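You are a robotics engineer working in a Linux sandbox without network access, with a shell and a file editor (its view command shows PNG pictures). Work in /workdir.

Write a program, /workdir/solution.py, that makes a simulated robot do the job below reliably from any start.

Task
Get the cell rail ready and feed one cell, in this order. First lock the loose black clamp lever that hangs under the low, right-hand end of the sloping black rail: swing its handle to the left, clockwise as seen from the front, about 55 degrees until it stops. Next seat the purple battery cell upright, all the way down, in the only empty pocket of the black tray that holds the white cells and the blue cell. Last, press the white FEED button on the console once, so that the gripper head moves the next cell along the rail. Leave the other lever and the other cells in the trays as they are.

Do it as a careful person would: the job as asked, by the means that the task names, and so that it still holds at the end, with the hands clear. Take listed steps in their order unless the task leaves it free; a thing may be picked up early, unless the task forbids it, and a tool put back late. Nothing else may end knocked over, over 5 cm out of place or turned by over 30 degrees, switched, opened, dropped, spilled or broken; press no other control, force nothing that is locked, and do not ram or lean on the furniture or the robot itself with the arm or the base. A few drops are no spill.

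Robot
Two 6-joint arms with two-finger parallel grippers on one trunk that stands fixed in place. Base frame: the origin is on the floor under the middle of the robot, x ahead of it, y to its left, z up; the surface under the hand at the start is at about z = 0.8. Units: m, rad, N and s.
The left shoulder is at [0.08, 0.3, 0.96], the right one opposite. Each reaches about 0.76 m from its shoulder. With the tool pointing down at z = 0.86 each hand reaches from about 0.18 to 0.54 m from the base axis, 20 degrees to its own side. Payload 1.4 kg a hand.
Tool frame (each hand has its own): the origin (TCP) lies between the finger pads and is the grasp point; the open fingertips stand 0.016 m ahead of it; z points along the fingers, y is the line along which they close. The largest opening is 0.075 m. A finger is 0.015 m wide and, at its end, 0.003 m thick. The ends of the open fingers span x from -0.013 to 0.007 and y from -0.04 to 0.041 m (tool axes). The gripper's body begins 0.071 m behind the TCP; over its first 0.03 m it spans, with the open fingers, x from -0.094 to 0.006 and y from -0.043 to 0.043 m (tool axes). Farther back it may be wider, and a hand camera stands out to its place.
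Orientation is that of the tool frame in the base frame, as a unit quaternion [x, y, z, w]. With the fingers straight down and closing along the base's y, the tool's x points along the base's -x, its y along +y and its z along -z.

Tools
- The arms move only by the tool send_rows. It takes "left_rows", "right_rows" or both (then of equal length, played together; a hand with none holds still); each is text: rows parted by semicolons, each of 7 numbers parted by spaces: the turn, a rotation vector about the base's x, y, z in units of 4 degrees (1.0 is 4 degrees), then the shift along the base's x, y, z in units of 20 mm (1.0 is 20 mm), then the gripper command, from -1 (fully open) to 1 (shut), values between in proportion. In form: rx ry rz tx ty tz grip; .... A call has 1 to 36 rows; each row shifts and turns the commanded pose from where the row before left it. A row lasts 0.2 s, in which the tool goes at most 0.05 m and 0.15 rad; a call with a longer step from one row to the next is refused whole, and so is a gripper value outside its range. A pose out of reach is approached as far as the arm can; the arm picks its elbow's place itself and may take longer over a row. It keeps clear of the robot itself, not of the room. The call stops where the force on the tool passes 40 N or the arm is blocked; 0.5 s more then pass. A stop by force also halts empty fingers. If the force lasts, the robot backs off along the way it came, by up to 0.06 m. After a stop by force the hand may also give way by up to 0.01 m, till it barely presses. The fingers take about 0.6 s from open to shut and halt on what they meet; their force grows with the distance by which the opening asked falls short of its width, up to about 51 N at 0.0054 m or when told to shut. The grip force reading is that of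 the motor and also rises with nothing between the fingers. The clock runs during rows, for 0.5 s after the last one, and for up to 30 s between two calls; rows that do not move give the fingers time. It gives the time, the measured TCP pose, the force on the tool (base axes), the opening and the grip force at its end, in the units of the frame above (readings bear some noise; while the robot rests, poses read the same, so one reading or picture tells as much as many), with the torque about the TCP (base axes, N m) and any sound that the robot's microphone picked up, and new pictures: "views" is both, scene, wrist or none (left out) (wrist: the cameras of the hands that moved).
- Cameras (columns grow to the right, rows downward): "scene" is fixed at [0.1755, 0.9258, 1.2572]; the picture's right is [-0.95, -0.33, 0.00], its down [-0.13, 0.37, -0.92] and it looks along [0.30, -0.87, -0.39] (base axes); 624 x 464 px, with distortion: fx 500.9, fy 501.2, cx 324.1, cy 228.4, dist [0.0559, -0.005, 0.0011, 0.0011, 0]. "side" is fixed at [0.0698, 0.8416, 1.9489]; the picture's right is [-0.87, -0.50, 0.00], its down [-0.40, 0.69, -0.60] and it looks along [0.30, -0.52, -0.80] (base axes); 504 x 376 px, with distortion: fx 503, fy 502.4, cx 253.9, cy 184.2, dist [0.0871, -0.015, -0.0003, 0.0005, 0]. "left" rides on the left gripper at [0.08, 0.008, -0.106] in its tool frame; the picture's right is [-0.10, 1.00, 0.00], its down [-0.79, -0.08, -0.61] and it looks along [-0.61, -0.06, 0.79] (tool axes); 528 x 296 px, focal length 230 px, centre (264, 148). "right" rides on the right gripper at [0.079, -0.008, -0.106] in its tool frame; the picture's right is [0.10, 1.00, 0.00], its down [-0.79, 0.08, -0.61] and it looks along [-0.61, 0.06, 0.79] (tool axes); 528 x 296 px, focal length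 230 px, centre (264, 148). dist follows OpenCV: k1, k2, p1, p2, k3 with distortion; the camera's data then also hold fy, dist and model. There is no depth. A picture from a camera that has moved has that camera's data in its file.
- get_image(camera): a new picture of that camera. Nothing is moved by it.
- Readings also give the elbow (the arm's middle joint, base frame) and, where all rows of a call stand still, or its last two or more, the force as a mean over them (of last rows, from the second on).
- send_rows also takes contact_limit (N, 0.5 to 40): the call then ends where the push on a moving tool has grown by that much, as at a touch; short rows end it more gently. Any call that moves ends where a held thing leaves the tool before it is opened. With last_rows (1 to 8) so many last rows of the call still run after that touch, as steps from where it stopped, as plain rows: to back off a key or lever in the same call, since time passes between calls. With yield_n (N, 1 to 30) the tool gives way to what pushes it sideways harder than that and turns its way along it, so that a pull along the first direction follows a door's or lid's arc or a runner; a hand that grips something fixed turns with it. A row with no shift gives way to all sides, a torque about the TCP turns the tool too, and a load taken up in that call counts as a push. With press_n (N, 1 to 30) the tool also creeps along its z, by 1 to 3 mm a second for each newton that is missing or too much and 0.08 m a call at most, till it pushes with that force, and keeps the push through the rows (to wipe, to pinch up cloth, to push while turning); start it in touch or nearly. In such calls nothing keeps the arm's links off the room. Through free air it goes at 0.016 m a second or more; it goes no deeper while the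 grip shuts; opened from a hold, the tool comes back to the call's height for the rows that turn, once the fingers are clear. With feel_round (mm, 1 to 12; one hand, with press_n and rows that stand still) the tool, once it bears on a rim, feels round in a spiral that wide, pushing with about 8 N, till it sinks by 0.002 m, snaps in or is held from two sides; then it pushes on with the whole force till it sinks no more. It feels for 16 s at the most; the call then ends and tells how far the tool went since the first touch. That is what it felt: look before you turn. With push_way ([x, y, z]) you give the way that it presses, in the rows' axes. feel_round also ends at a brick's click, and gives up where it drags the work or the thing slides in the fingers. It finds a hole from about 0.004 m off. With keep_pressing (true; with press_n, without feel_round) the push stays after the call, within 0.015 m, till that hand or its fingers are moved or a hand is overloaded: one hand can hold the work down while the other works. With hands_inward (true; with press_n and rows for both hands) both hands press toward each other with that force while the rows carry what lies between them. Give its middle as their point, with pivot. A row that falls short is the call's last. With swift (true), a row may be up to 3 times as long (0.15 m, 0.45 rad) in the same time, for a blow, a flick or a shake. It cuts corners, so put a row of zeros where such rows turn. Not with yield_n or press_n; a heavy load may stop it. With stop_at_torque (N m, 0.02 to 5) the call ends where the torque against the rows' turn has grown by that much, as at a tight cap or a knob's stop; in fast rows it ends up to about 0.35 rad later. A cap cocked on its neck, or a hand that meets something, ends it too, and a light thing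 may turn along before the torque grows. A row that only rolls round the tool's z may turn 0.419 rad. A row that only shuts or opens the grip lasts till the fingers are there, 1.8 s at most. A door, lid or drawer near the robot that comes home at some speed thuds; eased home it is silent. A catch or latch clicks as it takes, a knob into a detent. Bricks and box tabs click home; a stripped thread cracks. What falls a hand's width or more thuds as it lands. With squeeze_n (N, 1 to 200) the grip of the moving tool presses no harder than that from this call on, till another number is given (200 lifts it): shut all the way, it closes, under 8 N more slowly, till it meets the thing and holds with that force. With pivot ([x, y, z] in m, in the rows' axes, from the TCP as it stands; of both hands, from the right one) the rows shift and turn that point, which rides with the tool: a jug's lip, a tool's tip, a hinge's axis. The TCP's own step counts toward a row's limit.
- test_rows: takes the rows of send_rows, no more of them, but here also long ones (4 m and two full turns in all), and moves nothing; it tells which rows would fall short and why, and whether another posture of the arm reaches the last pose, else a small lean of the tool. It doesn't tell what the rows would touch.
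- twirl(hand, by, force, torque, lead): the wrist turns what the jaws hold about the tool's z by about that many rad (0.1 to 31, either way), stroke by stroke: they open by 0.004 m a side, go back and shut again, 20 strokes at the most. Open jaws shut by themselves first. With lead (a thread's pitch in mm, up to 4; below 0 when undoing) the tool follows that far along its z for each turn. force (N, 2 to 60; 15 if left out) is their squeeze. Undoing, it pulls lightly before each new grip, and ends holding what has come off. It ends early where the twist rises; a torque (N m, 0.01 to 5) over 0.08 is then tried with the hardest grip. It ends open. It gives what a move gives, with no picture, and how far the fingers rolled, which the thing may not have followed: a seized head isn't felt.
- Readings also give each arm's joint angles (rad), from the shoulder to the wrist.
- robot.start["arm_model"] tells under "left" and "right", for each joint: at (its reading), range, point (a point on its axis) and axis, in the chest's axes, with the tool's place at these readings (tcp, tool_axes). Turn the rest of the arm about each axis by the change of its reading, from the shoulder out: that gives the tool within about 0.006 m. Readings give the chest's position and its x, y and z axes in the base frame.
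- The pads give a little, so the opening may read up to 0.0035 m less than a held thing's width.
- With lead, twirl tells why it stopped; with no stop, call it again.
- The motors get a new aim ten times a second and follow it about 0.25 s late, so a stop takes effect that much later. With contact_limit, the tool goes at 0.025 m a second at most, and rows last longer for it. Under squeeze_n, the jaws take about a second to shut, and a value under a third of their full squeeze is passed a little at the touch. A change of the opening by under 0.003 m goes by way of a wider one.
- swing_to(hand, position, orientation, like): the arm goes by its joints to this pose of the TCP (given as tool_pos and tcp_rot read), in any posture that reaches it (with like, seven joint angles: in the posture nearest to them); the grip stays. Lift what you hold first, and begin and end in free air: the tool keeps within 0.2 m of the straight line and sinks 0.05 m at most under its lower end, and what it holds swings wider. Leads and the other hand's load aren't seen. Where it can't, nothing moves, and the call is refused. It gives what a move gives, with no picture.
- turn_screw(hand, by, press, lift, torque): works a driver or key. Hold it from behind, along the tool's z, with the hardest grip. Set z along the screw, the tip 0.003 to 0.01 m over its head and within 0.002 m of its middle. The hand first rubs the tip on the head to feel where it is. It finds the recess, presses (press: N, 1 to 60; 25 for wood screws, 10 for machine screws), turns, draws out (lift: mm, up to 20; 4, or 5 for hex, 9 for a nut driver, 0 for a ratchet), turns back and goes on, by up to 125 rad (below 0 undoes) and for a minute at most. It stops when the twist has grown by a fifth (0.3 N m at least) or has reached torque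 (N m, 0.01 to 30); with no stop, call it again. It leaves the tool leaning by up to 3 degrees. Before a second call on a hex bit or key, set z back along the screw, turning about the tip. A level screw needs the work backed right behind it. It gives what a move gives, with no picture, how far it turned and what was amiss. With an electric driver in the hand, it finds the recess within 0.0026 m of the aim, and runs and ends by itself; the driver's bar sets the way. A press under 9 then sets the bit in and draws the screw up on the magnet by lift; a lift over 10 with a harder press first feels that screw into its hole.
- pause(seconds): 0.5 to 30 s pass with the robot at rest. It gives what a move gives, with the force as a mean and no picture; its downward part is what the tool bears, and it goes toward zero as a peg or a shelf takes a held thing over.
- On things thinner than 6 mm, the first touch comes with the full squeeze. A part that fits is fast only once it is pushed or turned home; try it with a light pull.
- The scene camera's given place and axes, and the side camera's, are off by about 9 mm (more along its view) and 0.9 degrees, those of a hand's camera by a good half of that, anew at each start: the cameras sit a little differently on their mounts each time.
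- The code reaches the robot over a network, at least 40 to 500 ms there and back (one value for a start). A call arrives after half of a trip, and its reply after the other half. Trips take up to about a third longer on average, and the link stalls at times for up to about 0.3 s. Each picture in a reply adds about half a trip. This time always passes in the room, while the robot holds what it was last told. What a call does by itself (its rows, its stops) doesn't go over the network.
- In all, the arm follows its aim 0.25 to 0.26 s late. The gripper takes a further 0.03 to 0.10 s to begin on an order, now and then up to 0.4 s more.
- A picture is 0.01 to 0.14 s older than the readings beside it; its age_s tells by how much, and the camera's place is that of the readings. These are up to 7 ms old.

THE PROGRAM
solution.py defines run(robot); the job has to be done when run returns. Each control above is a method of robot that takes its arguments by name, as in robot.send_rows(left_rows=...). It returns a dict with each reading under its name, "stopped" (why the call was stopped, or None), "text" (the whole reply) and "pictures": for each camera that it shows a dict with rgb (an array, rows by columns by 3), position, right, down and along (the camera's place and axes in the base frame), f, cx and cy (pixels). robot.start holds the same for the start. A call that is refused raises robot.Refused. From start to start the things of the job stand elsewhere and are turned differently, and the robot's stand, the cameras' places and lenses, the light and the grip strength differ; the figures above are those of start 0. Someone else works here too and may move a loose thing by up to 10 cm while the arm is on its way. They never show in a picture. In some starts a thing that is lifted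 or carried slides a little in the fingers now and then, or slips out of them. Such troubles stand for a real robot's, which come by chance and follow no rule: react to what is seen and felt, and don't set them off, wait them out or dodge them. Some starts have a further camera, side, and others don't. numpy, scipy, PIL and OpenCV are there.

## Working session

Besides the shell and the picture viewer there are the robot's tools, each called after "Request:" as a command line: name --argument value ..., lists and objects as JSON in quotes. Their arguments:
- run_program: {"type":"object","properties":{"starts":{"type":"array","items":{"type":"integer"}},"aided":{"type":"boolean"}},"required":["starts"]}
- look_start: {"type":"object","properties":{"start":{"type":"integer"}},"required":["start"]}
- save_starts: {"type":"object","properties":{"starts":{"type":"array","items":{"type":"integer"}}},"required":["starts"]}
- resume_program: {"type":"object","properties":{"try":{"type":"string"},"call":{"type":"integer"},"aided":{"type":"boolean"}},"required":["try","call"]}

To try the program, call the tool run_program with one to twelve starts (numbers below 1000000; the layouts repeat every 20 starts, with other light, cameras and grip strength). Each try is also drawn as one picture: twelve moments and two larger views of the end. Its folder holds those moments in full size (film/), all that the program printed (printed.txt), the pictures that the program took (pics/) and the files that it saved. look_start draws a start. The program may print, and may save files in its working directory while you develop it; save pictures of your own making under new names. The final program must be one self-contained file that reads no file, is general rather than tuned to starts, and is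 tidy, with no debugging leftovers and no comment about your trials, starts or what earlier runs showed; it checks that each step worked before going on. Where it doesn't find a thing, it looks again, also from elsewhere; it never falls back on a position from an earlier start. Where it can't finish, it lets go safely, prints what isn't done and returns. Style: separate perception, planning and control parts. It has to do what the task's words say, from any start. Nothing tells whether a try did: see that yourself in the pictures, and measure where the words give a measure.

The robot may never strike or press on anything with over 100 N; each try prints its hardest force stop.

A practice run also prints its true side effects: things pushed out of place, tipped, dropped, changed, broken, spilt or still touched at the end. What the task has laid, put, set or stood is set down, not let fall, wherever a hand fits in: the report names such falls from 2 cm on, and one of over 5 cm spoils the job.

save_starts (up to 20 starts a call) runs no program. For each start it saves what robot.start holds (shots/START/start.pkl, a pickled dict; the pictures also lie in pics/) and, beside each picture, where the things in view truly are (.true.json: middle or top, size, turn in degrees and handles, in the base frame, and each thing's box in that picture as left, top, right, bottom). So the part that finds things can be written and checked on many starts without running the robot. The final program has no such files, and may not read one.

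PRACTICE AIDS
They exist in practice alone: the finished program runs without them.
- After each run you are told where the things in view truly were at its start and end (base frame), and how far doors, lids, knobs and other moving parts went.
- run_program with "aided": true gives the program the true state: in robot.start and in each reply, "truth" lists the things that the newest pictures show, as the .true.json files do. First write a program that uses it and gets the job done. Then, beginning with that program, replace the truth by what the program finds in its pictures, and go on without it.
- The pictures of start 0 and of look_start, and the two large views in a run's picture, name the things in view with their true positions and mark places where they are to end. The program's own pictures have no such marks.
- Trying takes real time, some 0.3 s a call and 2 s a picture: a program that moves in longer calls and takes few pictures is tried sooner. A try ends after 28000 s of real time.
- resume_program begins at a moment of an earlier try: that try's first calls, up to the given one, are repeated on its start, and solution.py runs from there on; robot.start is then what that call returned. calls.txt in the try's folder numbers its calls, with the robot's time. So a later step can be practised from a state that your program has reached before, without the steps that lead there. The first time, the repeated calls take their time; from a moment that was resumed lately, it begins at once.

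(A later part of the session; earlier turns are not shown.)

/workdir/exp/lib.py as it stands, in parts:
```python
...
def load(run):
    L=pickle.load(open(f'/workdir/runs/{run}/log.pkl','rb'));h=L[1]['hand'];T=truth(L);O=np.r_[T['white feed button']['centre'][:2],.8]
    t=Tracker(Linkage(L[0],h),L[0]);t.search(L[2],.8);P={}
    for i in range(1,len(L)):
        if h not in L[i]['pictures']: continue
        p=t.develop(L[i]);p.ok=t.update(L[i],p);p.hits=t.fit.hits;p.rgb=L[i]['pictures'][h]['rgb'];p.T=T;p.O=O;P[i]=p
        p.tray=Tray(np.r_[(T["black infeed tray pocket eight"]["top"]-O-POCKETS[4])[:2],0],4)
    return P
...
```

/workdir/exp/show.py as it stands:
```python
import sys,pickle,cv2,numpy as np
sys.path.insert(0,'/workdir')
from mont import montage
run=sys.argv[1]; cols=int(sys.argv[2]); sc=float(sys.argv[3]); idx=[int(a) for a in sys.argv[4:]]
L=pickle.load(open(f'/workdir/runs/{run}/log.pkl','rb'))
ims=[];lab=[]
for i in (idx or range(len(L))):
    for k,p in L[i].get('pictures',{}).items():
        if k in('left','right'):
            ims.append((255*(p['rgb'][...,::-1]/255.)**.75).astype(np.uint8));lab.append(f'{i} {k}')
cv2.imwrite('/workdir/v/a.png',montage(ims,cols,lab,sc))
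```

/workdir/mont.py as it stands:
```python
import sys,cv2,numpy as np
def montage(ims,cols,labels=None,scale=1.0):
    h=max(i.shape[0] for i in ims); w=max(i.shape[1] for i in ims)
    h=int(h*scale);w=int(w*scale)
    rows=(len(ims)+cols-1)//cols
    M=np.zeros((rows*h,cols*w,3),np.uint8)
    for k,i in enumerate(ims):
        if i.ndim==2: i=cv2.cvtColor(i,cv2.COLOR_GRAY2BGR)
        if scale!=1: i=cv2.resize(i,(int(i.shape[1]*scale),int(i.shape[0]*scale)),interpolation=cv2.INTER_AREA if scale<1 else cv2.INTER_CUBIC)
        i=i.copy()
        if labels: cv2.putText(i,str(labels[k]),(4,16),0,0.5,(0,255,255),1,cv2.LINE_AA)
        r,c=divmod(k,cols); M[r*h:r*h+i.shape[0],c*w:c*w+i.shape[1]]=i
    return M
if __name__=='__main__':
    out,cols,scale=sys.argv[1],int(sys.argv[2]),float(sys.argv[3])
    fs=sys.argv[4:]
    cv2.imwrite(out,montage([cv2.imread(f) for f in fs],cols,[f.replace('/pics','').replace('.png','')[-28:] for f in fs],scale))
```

```bash
cd /workdir && python3 - <<'P'
import pickle
L=pickle.load(open('runs/008_start1/log.pkl','rb'))
for i,r in enumerate(L):
    if 'heard' in r: print(i,r['time_s'],repr(r['heard']))
P
python3 exp/show.py 008_start1 3 1 1 4 5 15 16 17 19 22 23 25 26 27
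```

```text
23 43.8 'click'
24 45.0 'thud'
```

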